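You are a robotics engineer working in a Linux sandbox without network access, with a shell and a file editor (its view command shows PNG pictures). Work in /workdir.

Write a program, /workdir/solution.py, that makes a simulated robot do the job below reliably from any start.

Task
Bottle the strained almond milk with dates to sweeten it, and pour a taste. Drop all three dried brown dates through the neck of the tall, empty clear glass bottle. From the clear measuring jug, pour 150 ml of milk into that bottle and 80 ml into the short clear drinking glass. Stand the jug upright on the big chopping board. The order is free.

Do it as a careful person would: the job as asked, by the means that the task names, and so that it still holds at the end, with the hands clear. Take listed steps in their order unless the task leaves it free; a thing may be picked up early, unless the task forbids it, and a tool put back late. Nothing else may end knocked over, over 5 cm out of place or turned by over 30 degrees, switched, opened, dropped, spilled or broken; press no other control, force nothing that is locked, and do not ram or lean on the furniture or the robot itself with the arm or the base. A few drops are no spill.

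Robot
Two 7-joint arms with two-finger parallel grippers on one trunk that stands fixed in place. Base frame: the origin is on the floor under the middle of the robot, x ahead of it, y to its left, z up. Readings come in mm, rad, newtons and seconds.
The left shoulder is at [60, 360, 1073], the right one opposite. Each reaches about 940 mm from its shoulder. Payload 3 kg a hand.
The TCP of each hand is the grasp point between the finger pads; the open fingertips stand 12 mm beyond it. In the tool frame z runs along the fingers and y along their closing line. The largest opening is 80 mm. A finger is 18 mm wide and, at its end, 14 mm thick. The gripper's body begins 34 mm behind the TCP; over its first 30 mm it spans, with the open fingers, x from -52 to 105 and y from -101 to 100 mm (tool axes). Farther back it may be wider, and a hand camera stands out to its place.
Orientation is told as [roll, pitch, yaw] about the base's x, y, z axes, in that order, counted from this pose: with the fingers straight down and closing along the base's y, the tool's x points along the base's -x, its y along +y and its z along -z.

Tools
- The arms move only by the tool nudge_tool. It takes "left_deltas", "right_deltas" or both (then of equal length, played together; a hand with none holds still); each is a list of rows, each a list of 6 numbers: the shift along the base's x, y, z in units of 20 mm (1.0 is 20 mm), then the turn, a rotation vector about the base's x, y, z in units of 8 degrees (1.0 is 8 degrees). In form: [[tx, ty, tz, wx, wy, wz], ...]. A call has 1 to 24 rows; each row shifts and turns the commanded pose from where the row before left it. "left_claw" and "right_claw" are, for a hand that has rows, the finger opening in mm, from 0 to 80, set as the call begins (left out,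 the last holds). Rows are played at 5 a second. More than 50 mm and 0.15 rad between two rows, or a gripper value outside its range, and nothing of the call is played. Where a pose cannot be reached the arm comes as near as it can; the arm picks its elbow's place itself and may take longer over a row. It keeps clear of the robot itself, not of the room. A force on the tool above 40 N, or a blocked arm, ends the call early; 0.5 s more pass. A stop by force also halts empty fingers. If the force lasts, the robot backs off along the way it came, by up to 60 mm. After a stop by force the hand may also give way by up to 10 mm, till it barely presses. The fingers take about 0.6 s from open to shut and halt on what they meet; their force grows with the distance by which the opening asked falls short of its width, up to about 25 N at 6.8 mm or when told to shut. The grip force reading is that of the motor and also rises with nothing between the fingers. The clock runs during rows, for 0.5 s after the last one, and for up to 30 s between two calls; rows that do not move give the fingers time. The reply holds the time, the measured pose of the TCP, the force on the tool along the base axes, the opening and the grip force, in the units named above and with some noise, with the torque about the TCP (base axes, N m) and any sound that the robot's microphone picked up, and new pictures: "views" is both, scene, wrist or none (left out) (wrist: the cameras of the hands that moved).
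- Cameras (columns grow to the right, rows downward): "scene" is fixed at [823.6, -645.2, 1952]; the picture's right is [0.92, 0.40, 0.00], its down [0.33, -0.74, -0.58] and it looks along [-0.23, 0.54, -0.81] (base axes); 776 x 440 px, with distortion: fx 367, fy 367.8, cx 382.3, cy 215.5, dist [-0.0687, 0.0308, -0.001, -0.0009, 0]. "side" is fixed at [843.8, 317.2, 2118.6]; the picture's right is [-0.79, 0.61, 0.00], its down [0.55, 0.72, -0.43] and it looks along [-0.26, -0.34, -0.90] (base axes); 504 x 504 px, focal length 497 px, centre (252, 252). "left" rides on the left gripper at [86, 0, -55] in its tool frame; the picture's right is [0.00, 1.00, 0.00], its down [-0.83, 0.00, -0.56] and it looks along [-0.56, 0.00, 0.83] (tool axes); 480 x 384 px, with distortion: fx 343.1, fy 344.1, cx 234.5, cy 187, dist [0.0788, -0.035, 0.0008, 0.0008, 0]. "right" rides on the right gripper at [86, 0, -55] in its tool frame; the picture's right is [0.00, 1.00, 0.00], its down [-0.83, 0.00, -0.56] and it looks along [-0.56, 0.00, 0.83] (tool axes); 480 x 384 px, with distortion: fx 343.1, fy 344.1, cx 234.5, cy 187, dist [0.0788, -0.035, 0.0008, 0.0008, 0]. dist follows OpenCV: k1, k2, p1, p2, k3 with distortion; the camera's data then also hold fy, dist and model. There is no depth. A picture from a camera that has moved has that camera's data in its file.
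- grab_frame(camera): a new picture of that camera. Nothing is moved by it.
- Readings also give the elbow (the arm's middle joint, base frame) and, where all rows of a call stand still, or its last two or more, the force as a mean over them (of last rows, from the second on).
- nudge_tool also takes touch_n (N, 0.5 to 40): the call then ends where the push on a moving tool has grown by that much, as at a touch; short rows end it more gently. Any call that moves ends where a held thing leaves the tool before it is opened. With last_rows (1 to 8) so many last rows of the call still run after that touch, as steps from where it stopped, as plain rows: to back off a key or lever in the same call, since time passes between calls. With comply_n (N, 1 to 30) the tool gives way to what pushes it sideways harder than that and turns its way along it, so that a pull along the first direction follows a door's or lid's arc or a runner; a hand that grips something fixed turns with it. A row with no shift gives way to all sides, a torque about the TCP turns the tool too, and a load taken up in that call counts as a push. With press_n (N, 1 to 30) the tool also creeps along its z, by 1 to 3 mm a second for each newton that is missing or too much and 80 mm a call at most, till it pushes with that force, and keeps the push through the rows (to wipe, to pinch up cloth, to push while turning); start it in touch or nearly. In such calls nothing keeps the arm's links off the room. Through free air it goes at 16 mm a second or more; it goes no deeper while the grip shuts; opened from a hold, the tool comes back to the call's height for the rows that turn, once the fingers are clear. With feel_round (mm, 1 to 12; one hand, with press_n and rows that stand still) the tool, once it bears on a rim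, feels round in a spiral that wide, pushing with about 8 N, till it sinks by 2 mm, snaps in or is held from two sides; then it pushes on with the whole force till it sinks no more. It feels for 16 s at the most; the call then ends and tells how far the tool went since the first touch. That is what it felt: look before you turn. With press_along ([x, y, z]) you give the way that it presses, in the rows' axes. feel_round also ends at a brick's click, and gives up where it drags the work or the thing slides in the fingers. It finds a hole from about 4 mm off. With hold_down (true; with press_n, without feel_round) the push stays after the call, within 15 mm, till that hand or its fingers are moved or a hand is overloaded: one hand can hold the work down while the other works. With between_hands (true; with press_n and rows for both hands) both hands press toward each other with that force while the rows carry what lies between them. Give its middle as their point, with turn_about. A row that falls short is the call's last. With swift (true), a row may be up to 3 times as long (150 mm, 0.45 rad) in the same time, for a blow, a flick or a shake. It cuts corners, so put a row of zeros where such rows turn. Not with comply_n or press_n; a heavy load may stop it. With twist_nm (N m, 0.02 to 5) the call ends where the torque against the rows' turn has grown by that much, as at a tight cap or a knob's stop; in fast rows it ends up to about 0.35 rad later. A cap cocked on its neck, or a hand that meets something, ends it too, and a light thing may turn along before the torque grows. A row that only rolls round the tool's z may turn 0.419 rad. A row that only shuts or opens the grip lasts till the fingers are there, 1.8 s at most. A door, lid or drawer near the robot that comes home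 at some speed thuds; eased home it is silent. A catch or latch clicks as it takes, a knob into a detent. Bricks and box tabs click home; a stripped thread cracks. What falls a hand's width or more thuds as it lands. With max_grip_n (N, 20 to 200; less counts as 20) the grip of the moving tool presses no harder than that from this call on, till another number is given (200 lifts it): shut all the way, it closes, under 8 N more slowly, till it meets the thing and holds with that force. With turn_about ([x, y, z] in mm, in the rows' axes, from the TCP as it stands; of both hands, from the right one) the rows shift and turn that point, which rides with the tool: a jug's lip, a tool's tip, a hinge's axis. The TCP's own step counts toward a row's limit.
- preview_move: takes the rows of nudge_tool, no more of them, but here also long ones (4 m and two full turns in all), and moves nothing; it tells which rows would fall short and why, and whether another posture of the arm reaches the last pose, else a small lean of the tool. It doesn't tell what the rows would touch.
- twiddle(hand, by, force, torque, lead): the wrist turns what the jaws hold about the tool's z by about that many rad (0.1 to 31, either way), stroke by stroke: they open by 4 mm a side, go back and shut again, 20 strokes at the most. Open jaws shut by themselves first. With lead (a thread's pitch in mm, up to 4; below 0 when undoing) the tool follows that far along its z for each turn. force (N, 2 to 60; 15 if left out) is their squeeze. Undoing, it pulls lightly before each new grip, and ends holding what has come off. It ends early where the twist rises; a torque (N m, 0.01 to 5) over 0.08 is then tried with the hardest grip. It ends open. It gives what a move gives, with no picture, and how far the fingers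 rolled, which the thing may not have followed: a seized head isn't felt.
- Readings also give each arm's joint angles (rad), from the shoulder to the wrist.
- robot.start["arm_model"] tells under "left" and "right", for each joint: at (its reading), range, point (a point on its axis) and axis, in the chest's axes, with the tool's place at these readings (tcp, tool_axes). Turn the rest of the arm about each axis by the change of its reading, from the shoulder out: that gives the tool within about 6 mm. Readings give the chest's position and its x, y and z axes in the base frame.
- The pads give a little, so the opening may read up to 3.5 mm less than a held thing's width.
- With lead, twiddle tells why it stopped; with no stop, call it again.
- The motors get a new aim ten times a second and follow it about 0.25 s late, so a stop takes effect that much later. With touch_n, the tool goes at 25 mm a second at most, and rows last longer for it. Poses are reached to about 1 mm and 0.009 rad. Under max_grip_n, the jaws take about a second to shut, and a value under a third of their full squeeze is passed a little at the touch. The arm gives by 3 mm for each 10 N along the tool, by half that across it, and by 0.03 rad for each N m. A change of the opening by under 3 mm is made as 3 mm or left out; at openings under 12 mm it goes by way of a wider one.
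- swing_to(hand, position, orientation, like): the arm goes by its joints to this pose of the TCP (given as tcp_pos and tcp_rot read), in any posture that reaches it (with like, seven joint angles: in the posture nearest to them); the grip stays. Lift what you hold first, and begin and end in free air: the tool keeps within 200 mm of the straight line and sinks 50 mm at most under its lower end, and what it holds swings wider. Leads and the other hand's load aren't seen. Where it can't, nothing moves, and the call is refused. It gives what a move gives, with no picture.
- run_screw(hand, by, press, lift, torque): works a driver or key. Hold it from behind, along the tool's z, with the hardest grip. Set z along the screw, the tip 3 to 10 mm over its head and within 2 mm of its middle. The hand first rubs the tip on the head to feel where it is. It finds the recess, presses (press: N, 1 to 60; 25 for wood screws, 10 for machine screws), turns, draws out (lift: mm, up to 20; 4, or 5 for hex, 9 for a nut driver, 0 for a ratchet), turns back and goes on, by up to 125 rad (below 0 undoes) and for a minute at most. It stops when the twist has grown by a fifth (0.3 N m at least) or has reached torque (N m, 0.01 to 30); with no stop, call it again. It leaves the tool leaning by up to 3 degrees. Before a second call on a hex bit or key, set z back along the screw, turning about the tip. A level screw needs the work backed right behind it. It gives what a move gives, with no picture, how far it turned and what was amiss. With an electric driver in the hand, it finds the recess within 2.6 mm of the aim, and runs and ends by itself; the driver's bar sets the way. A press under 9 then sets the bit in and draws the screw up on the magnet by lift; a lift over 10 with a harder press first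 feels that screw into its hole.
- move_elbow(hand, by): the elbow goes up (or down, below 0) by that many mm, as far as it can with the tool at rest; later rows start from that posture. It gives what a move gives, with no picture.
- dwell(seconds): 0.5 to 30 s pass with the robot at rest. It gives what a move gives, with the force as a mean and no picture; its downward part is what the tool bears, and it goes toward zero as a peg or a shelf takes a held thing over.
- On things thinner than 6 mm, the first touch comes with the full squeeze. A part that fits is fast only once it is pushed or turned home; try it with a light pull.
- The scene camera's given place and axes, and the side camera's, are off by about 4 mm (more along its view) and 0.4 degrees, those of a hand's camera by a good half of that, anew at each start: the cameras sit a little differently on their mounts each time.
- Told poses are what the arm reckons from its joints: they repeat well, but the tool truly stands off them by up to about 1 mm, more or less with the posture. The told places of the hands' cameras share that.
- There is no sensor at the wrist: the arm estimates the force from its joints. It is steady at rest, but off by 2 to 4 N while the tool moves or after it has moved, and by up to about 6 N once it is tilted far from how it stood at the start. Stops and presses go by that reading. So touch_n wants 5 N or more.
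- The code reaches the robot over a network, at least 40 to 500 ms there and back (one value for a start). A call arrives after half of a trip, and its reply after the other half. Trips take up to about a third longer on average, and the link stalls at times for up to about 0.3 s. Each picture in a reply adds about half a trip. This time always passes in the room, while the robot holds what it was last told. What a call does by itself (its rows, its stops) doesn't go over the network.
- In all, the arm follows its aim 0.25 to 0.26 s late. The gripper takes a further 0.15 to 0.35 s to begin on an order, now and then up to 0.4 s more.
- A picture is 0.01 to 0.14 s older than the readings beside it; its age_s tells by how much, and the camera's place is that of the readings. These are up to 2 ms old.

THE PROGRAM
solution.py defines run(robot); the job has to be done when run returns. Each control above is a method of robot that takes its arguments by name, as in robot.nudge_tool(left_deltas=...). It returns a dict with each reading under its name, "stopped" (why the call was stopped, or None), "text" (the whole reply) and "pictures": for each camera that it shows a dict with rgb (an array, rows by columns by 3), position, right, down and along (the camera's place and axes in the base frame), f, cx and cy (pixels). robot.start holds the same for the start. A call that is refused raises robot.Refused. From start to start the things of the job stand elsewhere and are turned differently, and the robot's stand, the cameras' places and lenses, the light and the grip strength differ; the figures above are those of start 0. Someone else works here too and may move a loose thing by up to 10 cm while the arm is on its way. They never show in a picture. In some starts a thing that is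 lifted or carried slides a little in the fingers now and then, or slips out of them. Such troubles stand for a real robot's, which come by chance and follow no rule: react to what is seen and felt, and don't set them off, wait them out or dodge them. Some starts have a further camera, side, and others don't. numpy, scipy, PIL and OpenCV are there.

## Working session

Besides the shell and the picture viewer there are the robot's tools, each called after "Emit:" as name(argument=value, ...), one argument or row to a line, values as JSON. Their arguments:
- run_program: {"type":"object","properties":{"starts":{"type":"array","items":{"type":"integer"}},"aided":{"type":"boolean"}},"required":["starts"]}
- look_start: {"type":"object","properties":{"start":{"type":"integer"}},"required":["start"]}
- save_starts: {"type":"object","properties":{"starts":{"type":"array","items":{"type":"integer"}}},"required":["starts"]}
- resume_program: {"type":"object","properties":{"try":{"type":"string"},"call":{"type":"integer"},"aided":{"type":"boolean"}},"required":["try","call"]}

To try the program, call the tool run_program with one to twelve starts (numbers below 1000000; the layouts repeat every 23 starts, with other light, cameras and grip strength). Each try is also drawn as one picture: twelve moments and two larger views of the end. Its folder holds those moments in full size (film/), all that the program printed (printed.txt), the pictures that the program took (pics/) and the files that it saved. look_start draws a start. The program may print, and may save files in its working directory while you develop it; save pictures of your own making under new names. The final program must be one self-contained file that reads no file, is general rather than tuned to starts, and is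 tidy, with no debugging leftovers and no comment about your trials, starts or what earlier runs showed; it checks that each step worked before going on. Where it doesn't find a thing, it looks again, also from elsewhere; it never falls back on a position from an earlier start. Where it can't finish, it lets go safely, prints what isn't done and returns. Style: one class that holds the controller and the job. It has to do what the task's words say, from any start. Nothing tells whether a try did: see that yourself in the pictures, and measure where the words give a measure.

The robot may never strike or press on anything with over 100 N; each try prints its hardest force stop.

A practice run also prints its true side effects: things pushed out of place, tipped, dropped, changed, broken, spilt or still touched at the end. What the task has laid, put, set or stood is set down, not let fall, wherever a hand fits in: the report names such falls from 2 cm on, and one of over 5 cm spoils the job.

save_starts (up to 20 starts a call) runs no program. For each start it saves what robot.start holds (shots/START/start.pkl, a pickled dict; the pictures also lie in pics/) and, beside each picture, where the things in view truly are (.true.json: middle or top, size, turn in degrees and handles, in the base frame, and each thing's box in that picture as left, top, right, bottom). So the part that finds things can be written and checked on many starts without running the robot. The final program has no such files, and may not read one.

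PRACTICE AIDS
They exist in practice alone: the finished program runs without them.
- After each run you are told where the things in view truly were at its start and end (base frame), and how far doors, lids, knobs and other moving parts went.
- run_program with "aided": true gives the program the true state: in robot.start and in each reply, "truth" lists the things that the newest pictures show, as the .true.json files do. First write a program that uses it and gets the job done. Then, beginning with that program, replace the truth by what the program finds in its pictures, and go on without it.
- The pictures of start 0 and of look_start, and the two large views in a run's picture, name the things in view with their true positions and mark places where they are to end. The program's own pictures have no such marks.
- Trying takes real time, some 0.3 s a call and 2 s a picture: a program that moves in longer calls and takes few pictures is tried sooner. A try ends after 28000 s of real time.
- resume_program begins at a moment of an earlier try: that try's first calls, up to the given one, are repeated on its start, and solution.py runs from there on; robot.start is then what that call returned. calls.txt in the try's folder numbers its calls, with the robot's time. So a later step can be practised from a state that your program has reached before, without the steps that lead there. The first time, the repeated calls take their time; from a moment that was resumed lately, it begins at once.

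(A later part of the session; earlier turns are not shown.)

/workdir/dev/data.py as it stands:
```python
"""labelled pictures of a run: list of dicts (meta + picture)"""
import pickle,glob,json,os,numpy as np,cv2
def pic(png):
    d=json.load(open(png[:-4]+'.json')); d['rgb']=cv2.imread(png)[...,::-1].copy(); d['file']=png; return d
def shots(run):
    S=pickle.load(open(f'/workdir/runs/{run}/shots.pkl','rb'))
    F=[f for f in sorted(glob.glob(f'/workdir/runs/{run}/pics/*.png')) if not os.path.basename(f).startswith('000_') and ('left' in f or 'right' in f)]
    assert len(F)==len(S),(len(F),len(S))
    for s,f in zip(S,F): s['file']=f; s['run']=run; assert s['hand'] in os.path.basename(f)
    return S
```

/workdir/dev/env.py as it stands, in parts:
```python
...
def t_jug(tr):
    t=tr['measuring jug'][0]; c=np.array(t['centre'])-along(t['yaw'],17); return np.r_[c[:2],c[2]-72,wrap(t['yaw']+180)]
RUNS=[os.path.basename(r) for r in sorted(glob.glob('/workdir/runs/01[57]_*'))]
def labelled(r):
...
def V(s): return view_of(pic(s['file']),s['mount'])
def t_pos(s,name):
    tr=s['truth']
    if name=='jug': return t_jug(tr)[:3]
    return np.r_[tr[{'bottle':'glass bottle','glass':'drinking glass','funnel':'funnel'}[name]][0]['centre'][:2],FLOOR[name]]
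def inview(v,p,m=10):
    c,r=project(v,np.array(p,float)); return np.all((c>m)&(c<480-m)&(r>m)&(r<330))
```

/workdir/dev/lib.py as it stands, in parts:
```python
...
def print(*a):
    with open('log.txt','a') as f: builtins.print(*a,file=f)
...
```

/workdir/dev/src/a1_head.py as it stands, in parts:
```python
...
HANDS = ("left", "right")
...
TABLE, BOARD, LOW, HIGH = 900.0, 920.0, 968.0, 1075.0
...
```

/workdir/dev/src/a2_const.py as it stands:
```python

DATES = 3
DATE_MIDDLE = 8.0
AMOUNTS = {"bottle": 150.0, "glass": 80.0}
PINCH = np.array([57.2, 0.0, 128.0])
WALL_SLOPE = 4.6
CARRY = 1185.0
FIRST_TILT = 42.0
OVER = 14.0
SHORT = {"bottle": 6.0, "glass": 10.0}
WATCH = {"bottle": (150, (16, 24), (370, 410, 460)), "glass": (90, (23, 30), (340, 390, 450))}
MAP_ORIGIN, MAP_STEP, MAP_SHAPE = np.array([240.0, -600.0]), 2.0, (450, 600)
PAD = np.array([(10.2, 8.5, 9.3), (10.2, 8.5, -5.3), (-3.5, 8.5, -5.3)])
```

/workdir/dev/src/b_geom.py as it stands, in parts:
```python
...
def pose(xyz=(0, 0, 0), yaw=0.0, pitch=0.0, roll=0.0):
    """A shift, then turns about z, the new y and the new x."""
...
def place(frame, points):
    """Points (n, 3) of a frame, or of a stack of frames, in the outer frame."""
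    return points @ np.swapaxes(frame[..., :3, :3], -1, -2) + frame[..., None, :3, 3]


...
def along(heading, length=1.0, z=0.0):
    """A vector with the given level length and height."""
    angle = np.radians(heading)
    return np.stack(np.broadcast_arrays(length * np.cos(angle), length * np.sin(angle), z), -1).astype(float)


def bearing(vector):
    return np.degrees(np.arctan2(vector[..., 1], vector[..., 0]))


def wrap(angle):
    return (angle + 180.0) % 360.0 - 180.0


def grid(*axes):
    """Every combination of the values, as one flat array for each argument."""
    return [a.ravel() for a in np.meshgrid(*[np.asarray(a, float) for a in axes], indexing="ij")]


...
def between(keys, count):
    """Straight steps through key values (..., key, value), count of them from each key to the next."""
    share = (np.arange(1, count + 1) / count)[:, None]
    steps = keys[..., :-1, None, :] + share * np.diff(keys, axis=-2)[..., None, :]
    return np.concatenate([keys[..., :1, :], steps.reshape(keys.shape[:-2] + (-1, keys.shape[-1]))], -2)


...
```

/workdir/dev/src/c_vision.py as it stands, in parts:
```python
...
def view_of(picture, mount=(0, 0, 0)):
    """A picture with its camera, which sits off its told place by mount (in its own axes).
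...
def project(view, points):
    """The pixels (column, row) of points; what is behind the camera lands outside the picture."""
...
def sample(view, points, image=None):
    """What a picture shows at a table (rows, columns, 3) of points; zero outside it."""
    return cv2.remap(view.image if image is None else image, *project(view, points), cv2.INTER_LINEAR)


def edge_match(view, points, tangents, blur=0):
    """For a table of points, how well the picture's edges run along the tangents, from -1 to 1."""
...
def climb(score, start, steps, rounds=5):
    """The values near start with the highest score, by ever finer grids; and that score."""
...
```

View /workdir/dev/v.png

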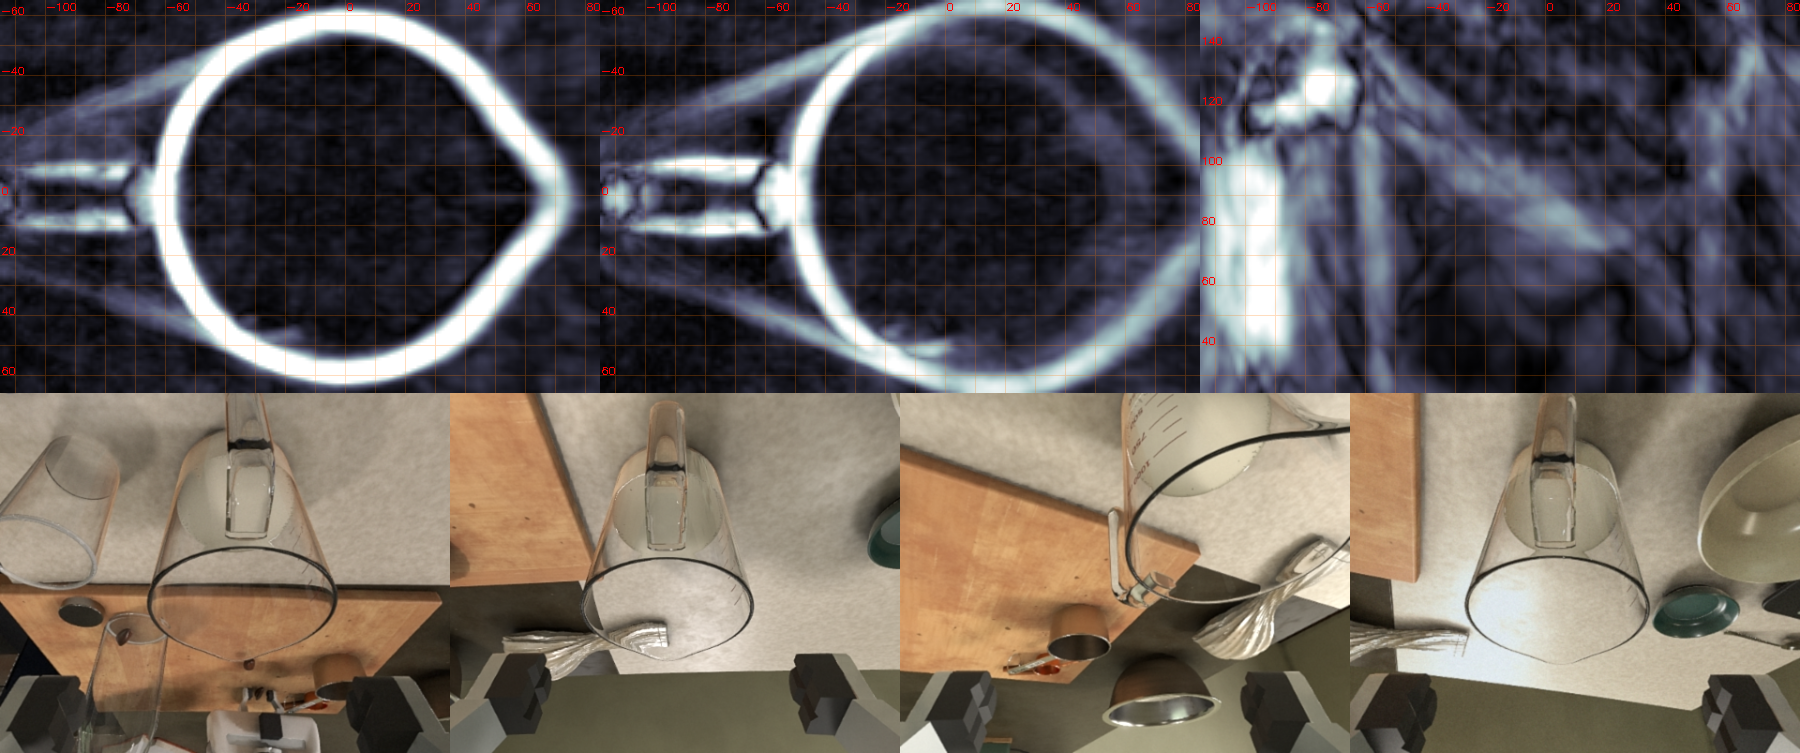

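```bash
cd /workdir/dev; cat >> src/a2_const.py <<'E'
RINGS = {"bottle": [(38, 2, 28), (24, 218, 14), (24, 230, 18)], "glass": [(31, 1, 16), (34, 109, 32)], "jug": [(50, 3, 12)]}
WALLS = {"bottle": [(43, 8), (43, 130), (39, 150), (29, 175), (30, 200)], "glass": [(31, 6), (35.3, 104)],
         "jug": [(50.3, 8), (59.3, 140)]}
HANDLE_LINE = np.array([(-63, 132), (-80, 133), (-92, 126), (-97, 110), (-97, 80), (-96, 45)], float)
BOARD_SIZE = np.array([440.0, 560.0])
E
cat > src/d_find.py <<'E'


# ---------------------------------------------------------------------------------- finding things

def lines_of(name, plain):
    """Points and tangents of a vessel's fixed edges; a plain jug has neither spout nor handle."""
    curves = [along(np.linspace(0, 360, count + 1), radius, z) for radius, z, count in RINGS[name]]
    if name == "jug":
        angles = np.linspace(25, 335, 41) if plain else np.r_[-180:-36:8, -36:36:4, 36:181:8]
        lip = np.exp(-(wrap(angles) / 15.5) ** 2) * (not plain)
        curves.append(along(angles, 58.7 + 11 * lip, 144 - 2 * lip))
        curves += [np.insert(between(HANDLE_LINE, 3), 1, y, 1) for y in (-10, 10) if not plain]
    middles = [(curve[1:] + curve[:-1]) / 2 for curve in curves]
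    tangents = np.vstack([np.diff(curve, axis=0) for curve in curves])
    for ring, (_, _, count) in zip(middles, RINGS[name]):
        ring[:, :2] /= np.cos(np.pi / count)
    return np.vstack(middles), tangents / np.linalg.norm(tangents, axis=1, keepdims=True)


def outline(name, frames, eye, plain=False):
    """The edges that a vessel shows to an eye, for each of its poses: points, and tangents."""
    radius, z = between(np.array(WALLS[name], float), 16 // (len(WALLS[name]) - 1)).T
    slope = np.tile(np.gradient(radius, z), 2)
    radius, z, side = np.tile(radius, 2), np.tile(z, 2), np.repeat([1, -1], len(z))
    local = ((eye - frames[:, None, :3, 3]) @ frames[:, :3, :3])[:, 0]
    cosine = (radius + slope * (local[:, 2:] - z)) / np.linalg.norm(local[:, :2], axis=1, keepdims=True)
    angle = bearing(local)[:, None] + side * np.degrees(np.arccos(np.clip(cosine, -1, 1)))
    flanks = along(angle, radius, z), along(angle, slope, 1) * (np.abs(cosine) < 1)[..., None]
    points, tangents = (np.concatenate([np.broadcast_to(fixed, (len(frames),) + fixed.shape), flank], 1)
                        for fixed, flank in zip(lines_of(name, plain), flanks))
    return place(frames, points), tangents @ np.swapaxes(frames[:, :3, :3], 1, 2)


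def likeness(view, name, frames, blur=0, plain=False):
    """How well a picture shows the vessel at each of the poses."""
    return np.concatenate([edge_match(view, *outline(name, part, view.eye, plain), blur).mean(1)
                           for part in np.array_split(frames, len(frames) // 1500 + 1)])


def shows(view, points, margin=0):
    """Which of the points lie inside the picture."""
    column, row = project(view, points)
    return (np.abs(column / view.image.shape[1] - 0.5) < 0.5 - margin) & (np.abs(row / view.image.shape[0] - 0.5) < 0.5 - margin)


def peaks(values, places, apart, count):
    """The indices of the highest values whose places lie apart from each other."""
    values, chosen = values.astype(float), []
    while len(chosen) < count and np.isfinite(values).any():
        chosen.append(values.argmax())
        values[np.linalg.norm(places - places[chosen[-1]], axis=1) < apart] = -np.inf
    return chosen


def find_vessel(views, name, spots, heading=None):
    """The best fit of an upright vessel near any of the spots: its foot, its heading and its likeness in each view."""
    def total(frames, blur, plain):
        return sum(np.maximum(likeness(view, name, frames, blur, plain), 0) ** 2 for view in views)

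    fits = []
    for spot in spots[peaks(total(pose(spots), 2, True), spots, 14, 6)]:
        def frames(rows):
            return pose(np.c_[rows[:, :2], np.full(len(rows), spot[2])], rows[:, 2] if rows.shape[1] > 2 else 0)
        fits.append(climb(lambda rows: total(frames(rows), 0, True), spot[:2], (2.5, 2.5), 4) + (spot[2],))
    xy, _, z = max(fits, key=lambda fit: fit[1])
    foot = np.r_[xy, z]
    if name == "jug":
        headings = np.arange(-180, 180, 3.0)
        values = total(pose(foot, headings), 1, False)
        if heading is not None:
            values *= 1 + 0.06 * (np.abs(wrap(headings - heading)) < 20)
        (foot[0], foot[1], heading), _ = climb(lambda rows: total(pose(np.c_[rows[:, :2], 0 * rows[:, 2] + z], rows[:, 2]), 0, False),
                                               np.r_[xy, headings[values.argmax()]], (1, 1, 2), 4)
    return foot, heading, [likeness(view, name, pose(foot, heading or 0)[None])[0] for view in views]


def map_points(height):
    """The cells of the worktop's map, at a height."""
    x, y = (origin + MAP_STEP * np.arange(count) for origin, count in zip(MAP_ORIGIN, MAP_SHAPE))
    return np.dstack(np.broadcast_arrays(x[:, None], y, height))


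def wooden(view):
    """For each cell of the map: 1 where the picture shows the board's light orange wood, -1 where it doesn't."""
    cells = map_points(BOARD)
    red, green, blue = np.moveaxis(cv2.GaussianBlur(sample(view, cells), (0, 0), 1) + 4, -1, 0)
    wood = (red > 1.45 * blue) & (red > 1.15 * green) & (red < 1.9 * green) & (red > 0.42 * np.percentile(view.image[..., 0], 97))
    return np.where(wood, 1.0, -1.0) * shows(view, cells, 0.01)


def find_board(views):
    """The pose of the board's top, and the share of it that looks like its wood."""
    votes = np.clip(sum(np.maximum(wooden(view), -0.5) for view in views), -1, 1).astype(np.float32)
    x, y = grid(*[np.linspace(-0.5, 0.5, 9)] * 2)
    border = np.maximum(np.abs(x), np.abs(y)) == 0.5

    def score(rows, margin):
        inner, outer = (np.c_[np.c_[x, y] * (BOARD_SIZE + extra), 0 * x] for extra in (-2 * margin, 2 * margin))
        cells = (place(pose(np.c_[rows[:, :2], 0 * rows[:, 0]], rows[:, 2]), np.vstack([inner, outer[border]]))[..., :2]
                 - MAP_ORIGIN) / MAP_STEP
        values = cv2.remap(cv2.GaussianBlur(votes, (0, 0), margin / 3), cells[..., ::-1].astype(np.float32), None, cv2.INTER_LINEAR)
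        return values[:, :len(x)].mean(1) - 0.4 * values[:, len(x):].mean(1)

    trials = np.transpose(grid(np.arange(450, 950, 25), np.arange(-400, 400, 25), np.arange(0, 180, 6)))
    rough, _ = climb(lambda rows: score(rows, 20), trials[score(trials, 25).argmax()], (12, 12, 3), 2)
    (bx, by, yaw), quality = climb(lambda rows: score(rows, 7), rough, (6, 6, 1.5), 3)
    return pose((bx, by, BOARD), yaw), quality


def find_funnel(views):
    """The foot of the blue funnel, or None."""
    spots = map_points(TABLE)[::3, ::3].reshape(-1, 3)
    body = np.vstack([along(np.arange(0, 360, 45), radius, z) for radius, z in ((56, 6), (36, 35), (12, 65))])
    votes = 0
    for view in views:
        red, green, blue = np.moveaxis(view.image + 6, -1, 0)
        mask = ((blue > 1.35 * red) & (blue > 1.15 * green) & (blue > 40)).astype(np.float32)
        votes = votes + sample(view, spots[:, None] + body, mask).mean(1) ** 2
    return spots[votes > 0.95 * votes.max()].mean(0) if votes.max() > 0.6 else None


def find_dates(view, middle, reach, step):
    """Dates that lie level with a point and within reach of it, as rows of x, y, z, heading and misfit."""
    offsets = np.arange(-reach, reach, step)
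    cells = middle + np.dstack(np.broadcast_arrays(offsets[:, None], offsets, 0.0))
    colour = cv2.GaussianBlur(sample(view, cells), (0, 0), 0.8 / step)
    inside = cv2.erode(shows(view, cells, 0.005).astype(np.uint8), np.ones((5, 5))) > 0
    ground = cv2.morphologyEx(colour[..., 0], cv2.MORPH_CLOSE, np.ones((int(34 / step),) * 2, np.uint8))
    ground = cv2.morphologyEx(ground, cv2.MORPH_OPEN, np.ones((int(12 / step),) * 2, np.uint8))
    found = []
    for darkness in (0.45, 0.53, 0.61):
        mask = cv2.morphologyEx((colour[..., 0] < darkness * ground).astype(np.uint8), cv2.MORPH_OPEN, np.ones((3, 3), np.uint8))
        for contour in cv2.findContours(mask, cv2.RETR_EXTERNAL, cv2.CHAIN_APPROX_NONE)[0]:
            hull = cv2.convexHull(contour)
            moments = cv2.moments(hull)
            area = moments["m00"] * step ** 2
            if not 330 < area < 1150 or not inside[contour[:, 0, 1], contour[:, 0, 0]].all():
                continue
            centre = middle + np.array([moments["m01"], moments["m10"], 0]) / moments["m00"] * step - (reach, reach, 0)
            spread = np.array([[moments["mu02"], moments["mu11"]], [moments["mu11"], moments["mu20"]]]) / moments["m00"]
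            slant = (centre - view.eye)[:2] / (view.eye[2] - centre[2]) * DATE_MIDDLE
            values, vectors = np.linalg.eigh(4 * spread * step ** 2 - np.outer(slant, slant))
            width, length = 2 * np.sqrt(np.maximum(values, 1)) + step
            blob = cv2.fillConvexPoly(np.zeros(mask.shape, np.uint8), hull, 1) > 0
            red, green, _ = np.median(colour[blob], 0)
            misfit = (((length - 39.5) / 5) ** 2 + ((width - 19.5) / 3.5) ** 2 + ((1 - mask[blob].mean()) / 0.2) ** 2
                      + (max(1.3 - red / (green + 1e-3), 0) / 0.12) ** 2)
            found.append(np.r_[centre, bearing(vectors[:, 1]), misfit])
    found = np.reshape(found, (-1, 5))
    found = found[found[:, 4] < 6]
    return found[peaks(-found[:, 4], found[:, :2], 14, 9)]
E
cat > t10.py <<'E'
from env import *
def first_views(r):
    S=labelled(r); vs=[]
    for h in HANDS:
        m=[s['mount'] for s in S if s['hand']==h][0]; vs.append(view_of(pic(f'/workdir/runs/{r}/pics/000_{h}.png'),m))
    return S,vs+[V(s) for s in S if 'survey' in s['tag']]
if __name__=='__main__':
  for r in RUNS[int(sys.argv[1])::2]:
    S,vs=first_views(r); tr=[s for s in S if 'survey' in s['tag']][-1]; t0=time.time()
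    fixed=[view_of(pic(f'/workdir/runs/{r}/pics/000_scene.png'))]
    B,q=find_board(vs+fixed); b=tr['truth']['big chopping board'][0]
    o=f"{r[-2:]} board {(B[:2,3]-b['centre'][:2]).round()} {wrap(2*(bearing(B[:3,0])-b['yaw']-90))/2:.0f} {q:.2f}"
    f=find_funnel(vs+fixed); o+=f" fun {None if f is None else (f-t_pos(tr,'funnel'))[:2].round() if 'funnel' in tr['truth'] else '?'}"
    x,y=grid(np.arange(320,1050,7),np.arange(-480,480,7)); P=np.c_[x,y,0*x+BOARD]; L=place(np.linalg.inv(B),P); P[:,2]=np.where((abs(L[:,:2])<BOARD_SIZE/2).all(1),BOARD,TABLE)
    for n in ('bottle','jug','glass'):
        p,h,l=find_vessel(vs,n,P); o+=f"\n   {n} {(p-t_pos(tr,n)).round(1)} {'' if h is None else round(wrap(h-t_jug(tr['truth'])[3]),1)} {np.round(l,2)}"
    print(o,'%.0fs'%(time.time()-t0),flush=True)
E
(timeout 500 python3 t10.py 0 > /tmp/a.txt 2>&1 &  timeout 500 python3 t10.py 1 > /tmp/b.txt 2>&1; wait); cat /tmp/a.txt /tmp/b.txt | head -100
```

```text
25 board [-2. -0.] 89 1.21 fun [  3. -12.]
   bottle [ 0.1 -0.5  0. ]  [0.52 0.6  0.1  0.35 0.4  0.5 ]
   jug [1.6 0.2 0. ] -0.5 [0.72 0.35 0.73 0.66 0.08 0.08]
   glass [ 0.9 -1.1  0. ]  [0.56 0.16 0.49 0.62 0.   0.49] 4s
28 board [-2.  3.] 90 1.12 fun [  9. -13.]
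   bottle [-2.6 -1.8  0. ]  [0.32 0.69 0.   0.2  0.72 0.53]
   jug [ 0.7 -0.5  0. ] 0.2 [0.69 0.03 0.74 0.78 0.   0.07]
   glass [ -12.4 -466.4   20. ]  [0.06 0.   0.   0.   0.   0.58] 4s
30 board [-0. -2.] 90 1.07 fun [ -8. -14.]
   bottle [ 1.6 -2.1  0. ]  [0.51 0.61 0.09 0.41 0.37 0.59]
   jug [0.6 1.1 0. ] 1.2 [0.62 0.34 0.72 0.57 0.1  0.03]
   glass [0.9 0.1 0. ]  [0.62 0.26 0.07 0.59 0.   0.28] 5s
35 board [-5.  1.] 90 1.15 fun [ -5. -13.]
   bottle [-0.5 -0.2  0. ]  [0.59 0.58 0.35 0.53 0.18 0.44]
   jug [-0.6  1.4  0. ] 3.5 [0.6  0.29 0.68 0.11 0.04 0.02]
   glass [-0.4 -0.6  0. ]  [0.73 0.26 0.71 0.66 0.   0.4 ] 4s
38 board [-4.  1.] -90 1.14 fun [-17. -16.]
   bottle [-0.1  0.8  0. ]  [0.66 0.4  0.67 0.57 0.19 0.34]
   jug [ 3.5 -0.1  0. ] 2.5 [0.58 0.16 0.66 0.3  0.15 0.  ]
   glass [0.  0.4 0. ]  [ 0.59 -0.    0.7   0.67  0.    0.23] 4s
42 board [-2.  6.] 89 1.12 fun [-4. -6.]
   bottle [-0.4 -1.2  0. ]  [0.62 0.54 0.25 0.41 0.1  0.52]
   jug [0.7 0.3 0. ] 0.2 [0.73 0.5  0.76 0.72 0.05 0.12]
   glass [-0.1 -1.8  0. ]  [0.73 0.47 0.47 0.61 0.   0.17] 5s
23 board [-0.  1.] -90 1.17 fun [  4. -11.]
   bottle [ 0.9 -0.4  0. ]  [0.51 0.59 0.25 0.47 0.2  0.44]
   jug [-1.7  1.   0. ] 0.8 [0.7  0.27 0.72 0.39 0.11 0.04]
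   glass [0.3 1.8 0. ]  [0.56 0.06 0.11 0.6  0.   0.24] 5s
31 board [2. 1.] -90 1.15 fun [  8. -29.]
   bottle [1.1 0.8 0. ]  [0.59 0.59 0.01 0.37 0.13 0.66]
   jug [ 2.7 -3.2  0. ] -1.5 [0.7  0.43 0.68 0.2  0.12 0.06]
   glass [ 1.2 -0.8  0. ]  [ 0.75  0.08 -0.    0.66  0.    0.06] 4s
34 board [-5.  2.] 90 1.17 fun [ -9. -23.]
   bottle [-1.4  0.5  0. ]  [0.52 0.49 0.3  0.5  0.17 0.43]
   jug [-2.8  2.9  0. ] 0.5 [0.67 0.34 0.73 0.57 0.13 0.06]
   glass [-1.4  1.2  0. ]  [0.7  0.57 0.   0.67 0.   0.14] 4s
39 board [1. 4.] -90 1.19 fun [ 6. -8.]
   bottle [0.6 0.2 0. ]  [0.53 0.59 0.33 0.51 0.2  0.46]
   jug [ 1.6 -2.4  0. ] -0.8 [0.71 0.24 0.69 0.24 0.09 0.01]
   glass [-0.1  0.5  0. ]  [0.73 0.   0.   0.63 0.   0.07] 5s
44 board [-5.  1.] -90 1.18 fun [-4. -8.]
   bottle [-1.8 -1.8  0. ]  [0.56 0.58 0.31 0.49 0.19 0.45]
   jug [-2.6 -1.9  0. ] 0.8 [0.71 0.54 0.76 0.54 0.08 0.08]
   glass [-1.9 -1.4  0. ]  [0.62 0.64 0.   0.59 0.   0.25] 4s
51 board [4. 3.] 90 1.10 fun [ 15. -24.]
   bottle [1.4 0.6 0. ]  [0.31 0.72 0.   0.18 0.69 0.48]
   jug [3.2 0.2 0. ] -0.2 [0.63 0.49 0.7  0.74 0.   0.07]
   glass [ -39.1 -431.8   20. ]  [-0.02  0.59  0.   -0.    0.    0.17] 4s
27 board [-4. -2.] -89 1.23 fun [ -9. -27.]
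   bottle [-2.4 -2.4  0. ]  [0.57 0.64 0.19 0.47 0.35 0.49]
   jug [-2.2 -1.6  0. ] 0.5 [0.7  0.58 0.68 0.45 0.17 0.18]
   glass [-1.4 -1.8  0. ]  [0.58 0.67 0.68 0.65 0.   0.45] 4s
29 board [-2.  2.] -90 1.18 fun [-14. -11.]
   bottle [-0.4  2.1  0. ]  [0.61 0.66 0.44 0.47 0.36 0.39]
   jug [-3.7  1.8  0. ] 0.5 [0.66 0.31 0.74 0.18 0.13 0.02]
   glass [-1.4  0.5  0. ]  [0.67 0.13 0.65 0.66 0.   0.23] 4s
32 board [-2.  1.] -90 1.20 fun [  3. -10.]
   bottle [-0.5 -0.2  0. ]  [0.57 0.64 0.45 0.69 0.08 0.37]
   jug [-1.1 -1.9  0. ] 0.0 [0.69 0.29 0.74 0.31 0.07 0.  ]
   glass [-0.6 -2.2  0. ]  [0.74 0.   0.05 0.73 0.   0.13] 4s
37 board [-4.  2.] 90 1.22 fun [ -8. -22.]
   bottle [-0.9  0.3  0. ]  [0.6  0.62 0.37 0.51 0.22 0.4 ]
   jug [1.8 0.  0. ] -0.8 [0.62 0.53 0.81 0.44 0.19 0.04]
   glass [-0.1  0.4  0. ]  [0.57 0.56 0.65 0.66 0.   0.22] 4s
40 board [-2.  4.] -90 1.12 fun [ 3. -6.]
   bottle [-0.5  0.8  0. ]  [0.51 0.58 0.17 0.4  0.34 0.51]
   jug [-0.5 -1.7  0. ] -3.5 [0.71 0.41 0.7  0.22 0.14 0.05]
   glass [ 0.  -0.4  0. ]  [0.65 0.01 0.22 0.64 0.   0.47] 4s
43 board [-2.  1.] -90 1.18 fun [-11. -24.]
   bottle [0.2 0.4 0. ]  [0.58 0.63 0.61 0.53 0.19 0.3 ]
   jug [1.5 1.6 0. ] -0.8 [0.6  0.26 0.71 0.49 0.   0.02]
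   glass [0.4 0.1 0. ]  [0.61 0.28 0.67 0.7  0.   0.25] 5s
26 board [-2.  2.] 90 1.20 fun [ 3. -8.]
   bottle [0.1 2.7 0. ]  [0.44 0.5  0.32 0.44 0.19 0.4 ]
   jug [-0.5 -0.7  0. ] 0.5 [0.67 0.15 0.73 0.51 0.03 0.08]
   glass [ 1.9 -1.1  0. ]  [0.5  0.   0.38 0.52 0.   0.24] 5s
33 board [-2. -1.] -90 1.10 fun [-7. -8.]
   bottle [ 1.2 -3.7  0. ]  [0.51 0.55 0.05 0.36 0.12 0.56]
   jug [-2.   0.8  0. ] -0.2 [0.67 0.53 0.75 0.55 0.09 0.08]
   glass [-1.8 -0.8  0. ]  [0.54 0.17 0.   0.57 0.   0.3 ] 5s
36 board [-4.  4.] 90 1.09 fun [ 3. -4.]
   bottle [-0.4 -0.5  0. ]  [0.58 0.43 0.09 0.47 0.13 0.61]
   jug [-1.5 -1.6  0. ] 0.2 [0.74 0.1  0.73 0.51 0.2  0.17]
   glass [-0.9 -1.1  0. ]  [0.5  0.   0.   0.62 0.   0.39] 4s
41 board [0. 2.] -90 1.18 fun [ -4. -20.]
   bottle [0.2 1.6 0. ]  [0.57 0.51 0.18 0.47 0.31 0.47]
   jug [-0.4 -0.3  0. ] -0.2 [0.61 0.26 0.73 0.41 0.07 0.02]
   glass [ 0.5 -1.4  0. ]  [0.58 0.54 0.51 0.62 0.   0.27] 4s
47 board [-5.  2.] 90 1.21 fun [ 3. -5.]
   bottle [-1.8  0.5  0. ]  [0.55 0.57 0.32 0.57 0.21 0.46]
   jug [-3.1  0.5  0. ] 0.2 [0.7  0.51 0.79 0.6  0.09 0.07]
   glass [-1.6 -0.4  0. ]  [0.71 0.35 0.   0.61 0.   0.26] 4s
53 board [-2.  0.] -90 1.10 fun [ 1. -8.]
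   bottle [ 1.9 -1.5  0. ]  [0.34 0.58 0.1  0.43 0.33 0.54]
   jug [2.1 2.5 0. ] 0.0 [0.71 0.36 0.75 0.57 0.09 0.01]
   glass [ 0.9 -0.2  0. ]  [0.59 0.55 0.11 0.66 0.   0.28] 3s
```

```bash
cd /workdir/dev; cat > t11.py <<'E'
from env import *
from t10 import first_views
res={}
def near(p,r=28,s=4):
    x,y=grid(*[np.arange(-r,r+1,s)]*2); return p+np.c_[x,y,0*x]
rng=np.random.default_rng(0)
for r in RUNS[int(sys.argv[1])::2]:
    S=labelled(r)
    for s in S:
        tag=s['tag']; tr=s['truth']
        if 'measuring jug' in tr and tr['measuring jug'][0]['tilt']>3 and not s['holder']: continue
        name=None
        if tag.startswith('grasp_jug') or tag.startswith('let_go'): name='jug'; k=tag.split('/')[0]
        elif 'drop_date' in tag: name='bottle'; k='drop '+tag.split('/')[0]
        elif 'bring_jug' in tag:
            v=V(s); d={n:np.linalg.norm(np.cross(t_pos(s,n)+(0,0,100)-v.eye,v.axes[2])) for n in('bottle','glass')}; name=min(d,key=d.get); k='bring '+name+' '+tag.split('/')[1]
        if name:
            v=V(s); p0=t_pos(s,name)
            if name=='jug': p0[2]=TABLE if abs(p0[2]-TABLE)<5 else BOARD if abs(p0[2]-BOARD)<5 else np.nan
            if np.isnan(p0[2]): continue
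            h0=t_jug(tr)[3]; t0=time.time()
            p,h,l=find_vessel([v],name,near(p0+np.r_[rng.uniform(-8,8,2),0]),h0 if name=='jug' else None)
            e=pose(yaw=-bearing(p0-v.eye))[:3,:3]@(p-p0)
            res.setdefault(k,[]).append([e[0],e[1],wrap(h-h0) if name=='jug' else 0,l[0],time.time()-t0])
            if np.hypot(*e[:2])>4.5 or l[0]<.42 or abs(res[k][-1][2])>4: print('  !',s['file'][14:],k,np.round(res[k][-1],2))
        if 'pick_date' in tag or 'survey' in tag:
            v=V(s); b=t_pos(s,'bottle'); D=[np.r_[t['centre'][:2],928,t['yaw']] for t in tr['dried date'] if np.hypot(*(t['centre'][:2]-b[:2]))>45]
            if 'pick' in tag:
                T=s['tcp'][s['hand']]; d=min(D,key=lambda d:np.linalg.norm(d[:2]-T[:2,3]-(20,0))); D=[d]; t0=time.time()
                F=find_dates(v,d[:3]+(3,-2,0),60,0.6); k='date hi' if T[2,3]>1050 else 'date lo'
            else:
                t0=time.time(); F=find_dates(v,np.r_[tr['big chopping board'][0]['centre'][:2],928],400,1.4); k='date survey'
                D=[d for d in D if inview(v,d[:3],20)]
                for f in F:
                    if all(np.hypot(*(f[:2]-t['centre'][:2]))>10 for t in tr['dried date']): print('  false',s['file'][14:],f)
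            for d in D:
                f=[f for f in F if np.linalg.norm(f[:2]-d[:2])<12]
                if not f: print('  miss',s['file'][14:],k,d); continue
                f=f[0]; e=pose(yaw=-bearing(d[:3]-v.eye))[:3,:3]@(f[:3]-d[:3]); res.setdefault(k,[]).append([e[0],e[1],wrap(2*(f[3]-d[3]))/2,f[4],time.time()-t0])
for k,a in sorted(res.items()):
    a=np.array(a); print(f'{k:28s}',len(a),'mean',a.mean(0),'sd',a.std(0)[:4],'max',abs(a).max(0)[:4])
E
(timeout 550 python3 t11.py 0 > /tmp/a.txt 2>&1 &  timeout 550 python3 t11.py 1 > /tmp/b.txt 2>&1; wait); cat /tmp/a.txt /tmp/b.txt | cut -c1-170 | head -90
```

```text
  false 015_start25/pics/007_right.png [ 943.91 -199.01  928.    163.75    3.11]
  false 015_start25/pics/007_right.png [ 933.64 -136.23  928.   -147.06    4.55]
  false 015_start25/pics/009_right.png [529.57 -31.76 928.   178.51   3.59]
  false 015_start25/pics/009_right.png [ 965.87 -190.82  928.   -156.54    4.69]
  false 015_start28/pics/005_left.png [ 397.1  -144.09  928.     82.59    3.21]
  miss 015_start28/pics/005_left.png date survey [ 503. -152.  928.  -85.]
  ! 015_start28/pics/078_left.png drop drop_date [4.6  0.73 0.   0.73 0.06]
  ! 015_start28/pics/094_right.png bring bottle look_at [-3.49 -3.19  0.    0.65  0.02]
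  false 015_start30/pics/002_left.png [ 999.36 -167.44  928.    139.5     4.27]
  false 015_start30/pics/002_left.png [1087.55 -244.68  928.    144.53    4.9 ]
  false 015_start30/pics/004_left.png [860.13 130.36 928.    98.29   4.88]
  false 015_start30/pics/007_right.png [960.31 -83.32 928.   169.66   3.17]
  false 015_start30/pics/007_right.png [934.29 -28.26 928.    58.41   5.25]
  false 015_start30/pics/009_right.png [ 543.5    28.28  928.   -168.92    2.47]
  false 015_start30/pics/009_right.png [469.63 130.3  928.   159.67   3.45]
  false 015_start30/pics/009_right.png [ 507.09  -37.77  928.   -176.82    5.51]
  false 015_start35/pics/002_left.png [1078.31 -158.61  928.   -166.91    1.11]
  false 015_start35/pics/004_left.png [ 703.   -210.34  928.     97.58    2.3 ]
  false 015_start35/pics/004_left.png [ 477.79 -129.48  928.   -155.33    5.47]
  false 015_start35/pics/007_right.png [ 883.92 -245.7   928.   -150.23    5.06]
  false 015_start35/pics/007_right.png [924.06 -33.52 928.    53.75   5.24]
  miss 015_start38/pics/002_left.png date survey [ 842. -148.  928.   91.]
  false 015_start38/pics/004_left.png [870.05 130.67 928.    89.53   3.92]
  false 015_start38/pics/007_right.png [980.72  16.56 928.    57.13   4.82]
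  false 015_start38/pics/009_right.png [982.42  19.56 928.    75.87   5.14]
  miss 015_start38/pics/009_right.png date survey [ 842. -148.  928.   91.]
  ! 015_start38/pics/108_left.png let_go [ 0.32 -2.05  0.25  0.41  0.03]
  false 015_start42/pics/003_left.png [596.23 118.92 928.    52.36   5.48]
  false 015_start42/pics/006_left.png [879.86 129.02 928.    86.05   3.86]
  false 015_start42/pics/006_left.png [ 468.99 -145.29  928.   -150.11    4.91]
  false 015_start42/pics/008_right.png [ 874.28 -135.12  928.   -172.24    2.72]
  false 015_start42/pics/010_right.png [841.83 -74.24 928.    69.21   3.5 ]
  false 015_start42/pics/010_right.png [ 860.21 -246.63  928.    138.78    3.84]
  false 017_start23/pics/002_left.png [963.44 -77.39 928.   160.2    3.  ]
  false 017_start23/pics/002_left.png [ 917.33 -231.08  928.   -148.44    4.68]
  false 017_start23/pics/004_left.png [893.45 123.83 928.   102.37   1.95]
  false 017_start23/pics/007_right.png [ 924.4  -225.02  928.     85.02    5.16]
  false 017_start23/pics/007_right.png [921.71 -39.36 928.    70.69   5.41]
  false 017_start23/pics/009_right.png [470.38 137.07 928.   157.97   4.95]
  ! 017_start23/pics/096_right.png bring glass bring_jug [-5.43  2.01  0.    0.39  0.07]
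  false 017_start31/pics/002_left.png [1037.99 -162.71  928.     49.73    3.03]
  false 017_start31/pics/002_left.png [ 904.47 -145.08  928.    152.12    5.98]
  false 017_start31/pics/004_left.png [ 532.83   54.88  928.   -178.22    0.93]
  false 017_start31/pics/004_left.png [342.49 200.03 928.    72.68   2.6 ]
  false 017_start31/pics/004_left.png [ 460.62 -148.03  928.   -150.57    4.99]
  false 017_start31/pics/007_right.png [ 889.45 -155.22  928.    177.35    2.48]
  false 017_start31/pics/009_right.png [ 419.97   29.9   928.   -178.52    1.14]
  false 017_start31/pics/009_right.png [861.76 -90.05 928.    58.49   2.29]
  false 017_start31/pics/009_right.png [ 884.94 -130.09  928.    149.57    5.37]
  false 017_start34/pics/004_left.png [ 704.65 -212.68  928.     98.63    4.73]
  false 017_start34/pics/007_right.png [1092.06  218.23  928.     57.51    1.14]
  false 017_start34/pics/007_right.png [ 782.7  -201.67  928.     96.66    1.55]
  false 017_start34/pics/007_right.png [922.09 -36.05 928.    54.04   2.8 ]
  ! 017_start34/pics/098_right.png bring glass bring_jug [-3.5   0.79  0.    0.34  0.02]
  false 017_start39/pics/002_left.png [1080.44 -160.6   928.   -171.51    0.79]
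  false 017_start39/pics/007_right.png [930.9  -30.66 928.    53.47   3.13]
  false 017_start39/pics/007_right.png [ 925.29 -217.64  928.     99.66    5.23]
  false 017_start39/pics/009_right.png [468.48 133.76 928.   157.79   4.72]
  ! 017_start39/pics/096_right.png bring bottle bring_jug [ 7.22 -1.36  0.    0.61  0.03]
  false 017_start44/pics/002_left.png [1075.24 -162.7   928.   -149.44    1.11]
  false 017_start44/pics/004_left.png [ 698.65 -209.14  928.     94.83    4.83]
  false 017_start44/pics/007_right.png [ 885.53 -247.7   928.   -153.08    5.31]
  false 017_start44/pics/007_right.png [ 927.85  -32.47  928.   -140.15    5.34]
  false 017_start44/pics/007_right.png [949.08 -98.19 928.   172.58   5.93]
  false 017_start44/pics/009_right.png [ 925.71 -224.19  928.     81.26    5.05]
  false 017_start44/pics/009_right.png [466.6  128.49 928.   155.71   5.67]
  ! 017_start44/pics/096_right.png bring bottle bring_jug [-10.    -0.63   0.     0.55   0.03]
  false 017_start51/pics/005_left.png [ 474.58 -131.26  928.   -155.89    4.01]
  miss 017_start51/pics/005_left.png date survey [ 502. -152.  928.  -85.]
  false 017_start51/pics/009_right.png [ 715.62 -289.1   928.    134.29    2.96]
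  false 017_start51/pics/009_right.png [ 859.91 -112.44  928.   -145.04    4.01]
  ! 017_start51/pics/047_left.png drop drop_date [ 6.11 -0.08  0.    0.48  0.05]
  ! 017_start51/pics/064_left.png drop look_from [ 4.52 -1.3   0.    0.7   0.05]
  ! 017_start51/pics/074_left.png drop drop_date [ 4.83 -1.67  0.    0.66  0.07]
  ! 017_start51/pics/151_left.png bring bottle bring_jug [ 8.35 -0.26  0.    0.58  0.04]
bring bottle bring_jug       4 mean [ 2.43 -0.49  0.    0.6   0.03] sd [7.34 0.59 0.   0.04] max [10.    1.36  0.    0.65]
bring bottle look_at         13 mean [-0.91 -0.8   0.    0.63  0.03] sd [1.55 1.47 0.   0.04] max [3.49 3.76 0.   0.7 ]
bring glass bring_jug        10 mean [-0.18  0.56  0.    0.64  0.03] sd [2.81 1.28 0.   0.15] max [5.43 3.08 0.   0.8 ]
bring glass look_at          12 mean [ 0.84 -0.21  0.    0.71  0.03] sd [2.41 0.63 0.   0.07] max [4.45 1.58 0.   0.86]
date hi                      51 mean [-3.71  3.08 -7.19  1.15  0.01] sd [1.54 2.35 3.4  0.61] max [ 6.53  7.84 14.65  3.23]
date lo                      51 mean [ -2.76   4.42 -12.29   1.11   0.01] sd [2.2  2.29 6.37 0.77] max [ 7.96  8.08 24.61  3.11]
date survey                  78 mean [-4.08 -1.44 -3.07  1.16  0.05] sd [2.59 1.93 6.08 0.83] max [ 9.76  7.21 16.01  4.85]
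drop drop_date               64 mean [-0.57 -0.38  0.    0.67  0.03] sd [2.14 0.71 0.   0.07] max [6.11 2.02 0.   0.79]
drop look_from               33 mean [-0.46 -0.41  0.    0.72  0.03] sd [1.89 0.59 0.   0.04] max [4.52 1.43 0.   0.78]
grasp_jug                    15 mean [-0.78  0.13  0.15  0.74  0.04] sd [1.39 0.98 0.62 0.09] max [3.51 1.81 1.75 0.82]
let_go                       9 mean [-0.73 -0.63 -0.08  0.67  0.04] sd [1.24 1.06 0.75 0.11] max [2.56 2.29 1.5  0.78]
  false 015_start27/pics/004_left.png [ 689.15 -241.77  928.     98.12    3.92]
  false 015_start27/pics/007_right.png [ 943.58 -149.07  928.    165.01    3.16]
  false 015_start27/pics/007_right.png [ 926.88  -89.74  928.   -139.54    4.91]
  false 015_start27/pics/007_right.png [ 920.71 -270.39  928.     90.35    5.07]
```

```bash
cd /workdir/dev; grep -v "false\|miss\|  !" /tmp/b.txt | cut -c1-150; cat > t12.py <<'E'
from env import *
ims=[]
for r in RUNS[::2]:
    S=[s for s in labelled(r) if 'pick_date' in s['tag']][:4]
    for s in S:
        v=V(s); b=t_pos(s,'bottle'); D=[np.r_[t['centre'][:2],928,t['yaw']] for t in s['truth']['dried date'] if np.hypot(*(t['centre'][:2]-b[:2]))>45]
        T=s['tcp'][s['hand']]; d=min(D,key=lambda d:np.linalg.norm(d[:2]-T[:2,3]-(20,0)))
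        X,Y=np.meshgrid(np.arange(-35,35,.36),np.arange(-28,28,.36)); P=place(pose(d[:3],d[3]),np.stack([X,Y,0*X],-1))
        im=sample(v,P)[...,::-1].astype(np.uint8).copy(); cv2.ellipse(im,(97,78),(55,28),0,0,360,(0,255,0),1) if len(ims)%2 else None; ims.append(im)
cv2.imwrite('v.png',np.vstack([np.hstack(ims[i:i+8]) for i in range(0,40,8)]))
E
python3 t12.py
```

```text
bring bottle bring_jug       3 mean [ 1.68 -0.46  0.    0.56  0.04] sd [2.9  0.58 0.   0.06] max [4.73 1.1  0.   0.65]
bring bottle look_at         12 mean [-0.57 -0.27  0.    0.63  0.03] sd [1.63 1.2  0.   0.04] max [2.93 3.32 0.   0.69]
bring glass bring_jug        12 mean [2.28 0.39 0.   0.64 0.02] sd [9.95 1.82 0.   0.15] max [32.27  3.15  0.    0.81]
bring glass look_at          12 mean [0.88 0.06 0.   0.7  0.04] sd [1.76 1.04 0.   0.06] max [3.49 2.7  0.   0.77]
date hi                      37 mean [-4.45  2.76 -6.92  1.22  0.01] sd [1.85 2.15 5.42 0.58] max [ 7.63  5.94 16.6   2.56]
date lo                      37 mean [-3.79  3.72 -9.44  1.25  0.01] sd [2.73 2.18 6.94 0.79] max [ 9.    6.81 20.13  3.24]
date survey                  80 mean [-4.52 -1.33 -3.3   1.08  0.04] sd [2.4  1.66 6.59 0.82] max [10.34  6.51 18.38  5.41]
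drop drop_date               72 mean [-0.99 -0.28  0.    0.69  0.03] sd [1.33 0.92 0.   0.04] max [3.65 2.11 0.   0.79]
drop look_from               36 mean [-0.65 -0.24  0.    0.73  0.03] sd [1.42 0.93 0.   0.03] max [3.95 1.98 0.   0.8 ]
grasp_jug                    15 mean [-1.1   0.08  0.32  0.74  0.04] sd [1.27 1.39 0.45 0.07] max [3.6  2.75 1.25 0.81]
let_go                       9 mean [-0.47 -0.1   0.    0.68  0.03] sd [1.79 1.21 0.7  0.12] max [3.39 2.76 1.25 0.8 ]
```

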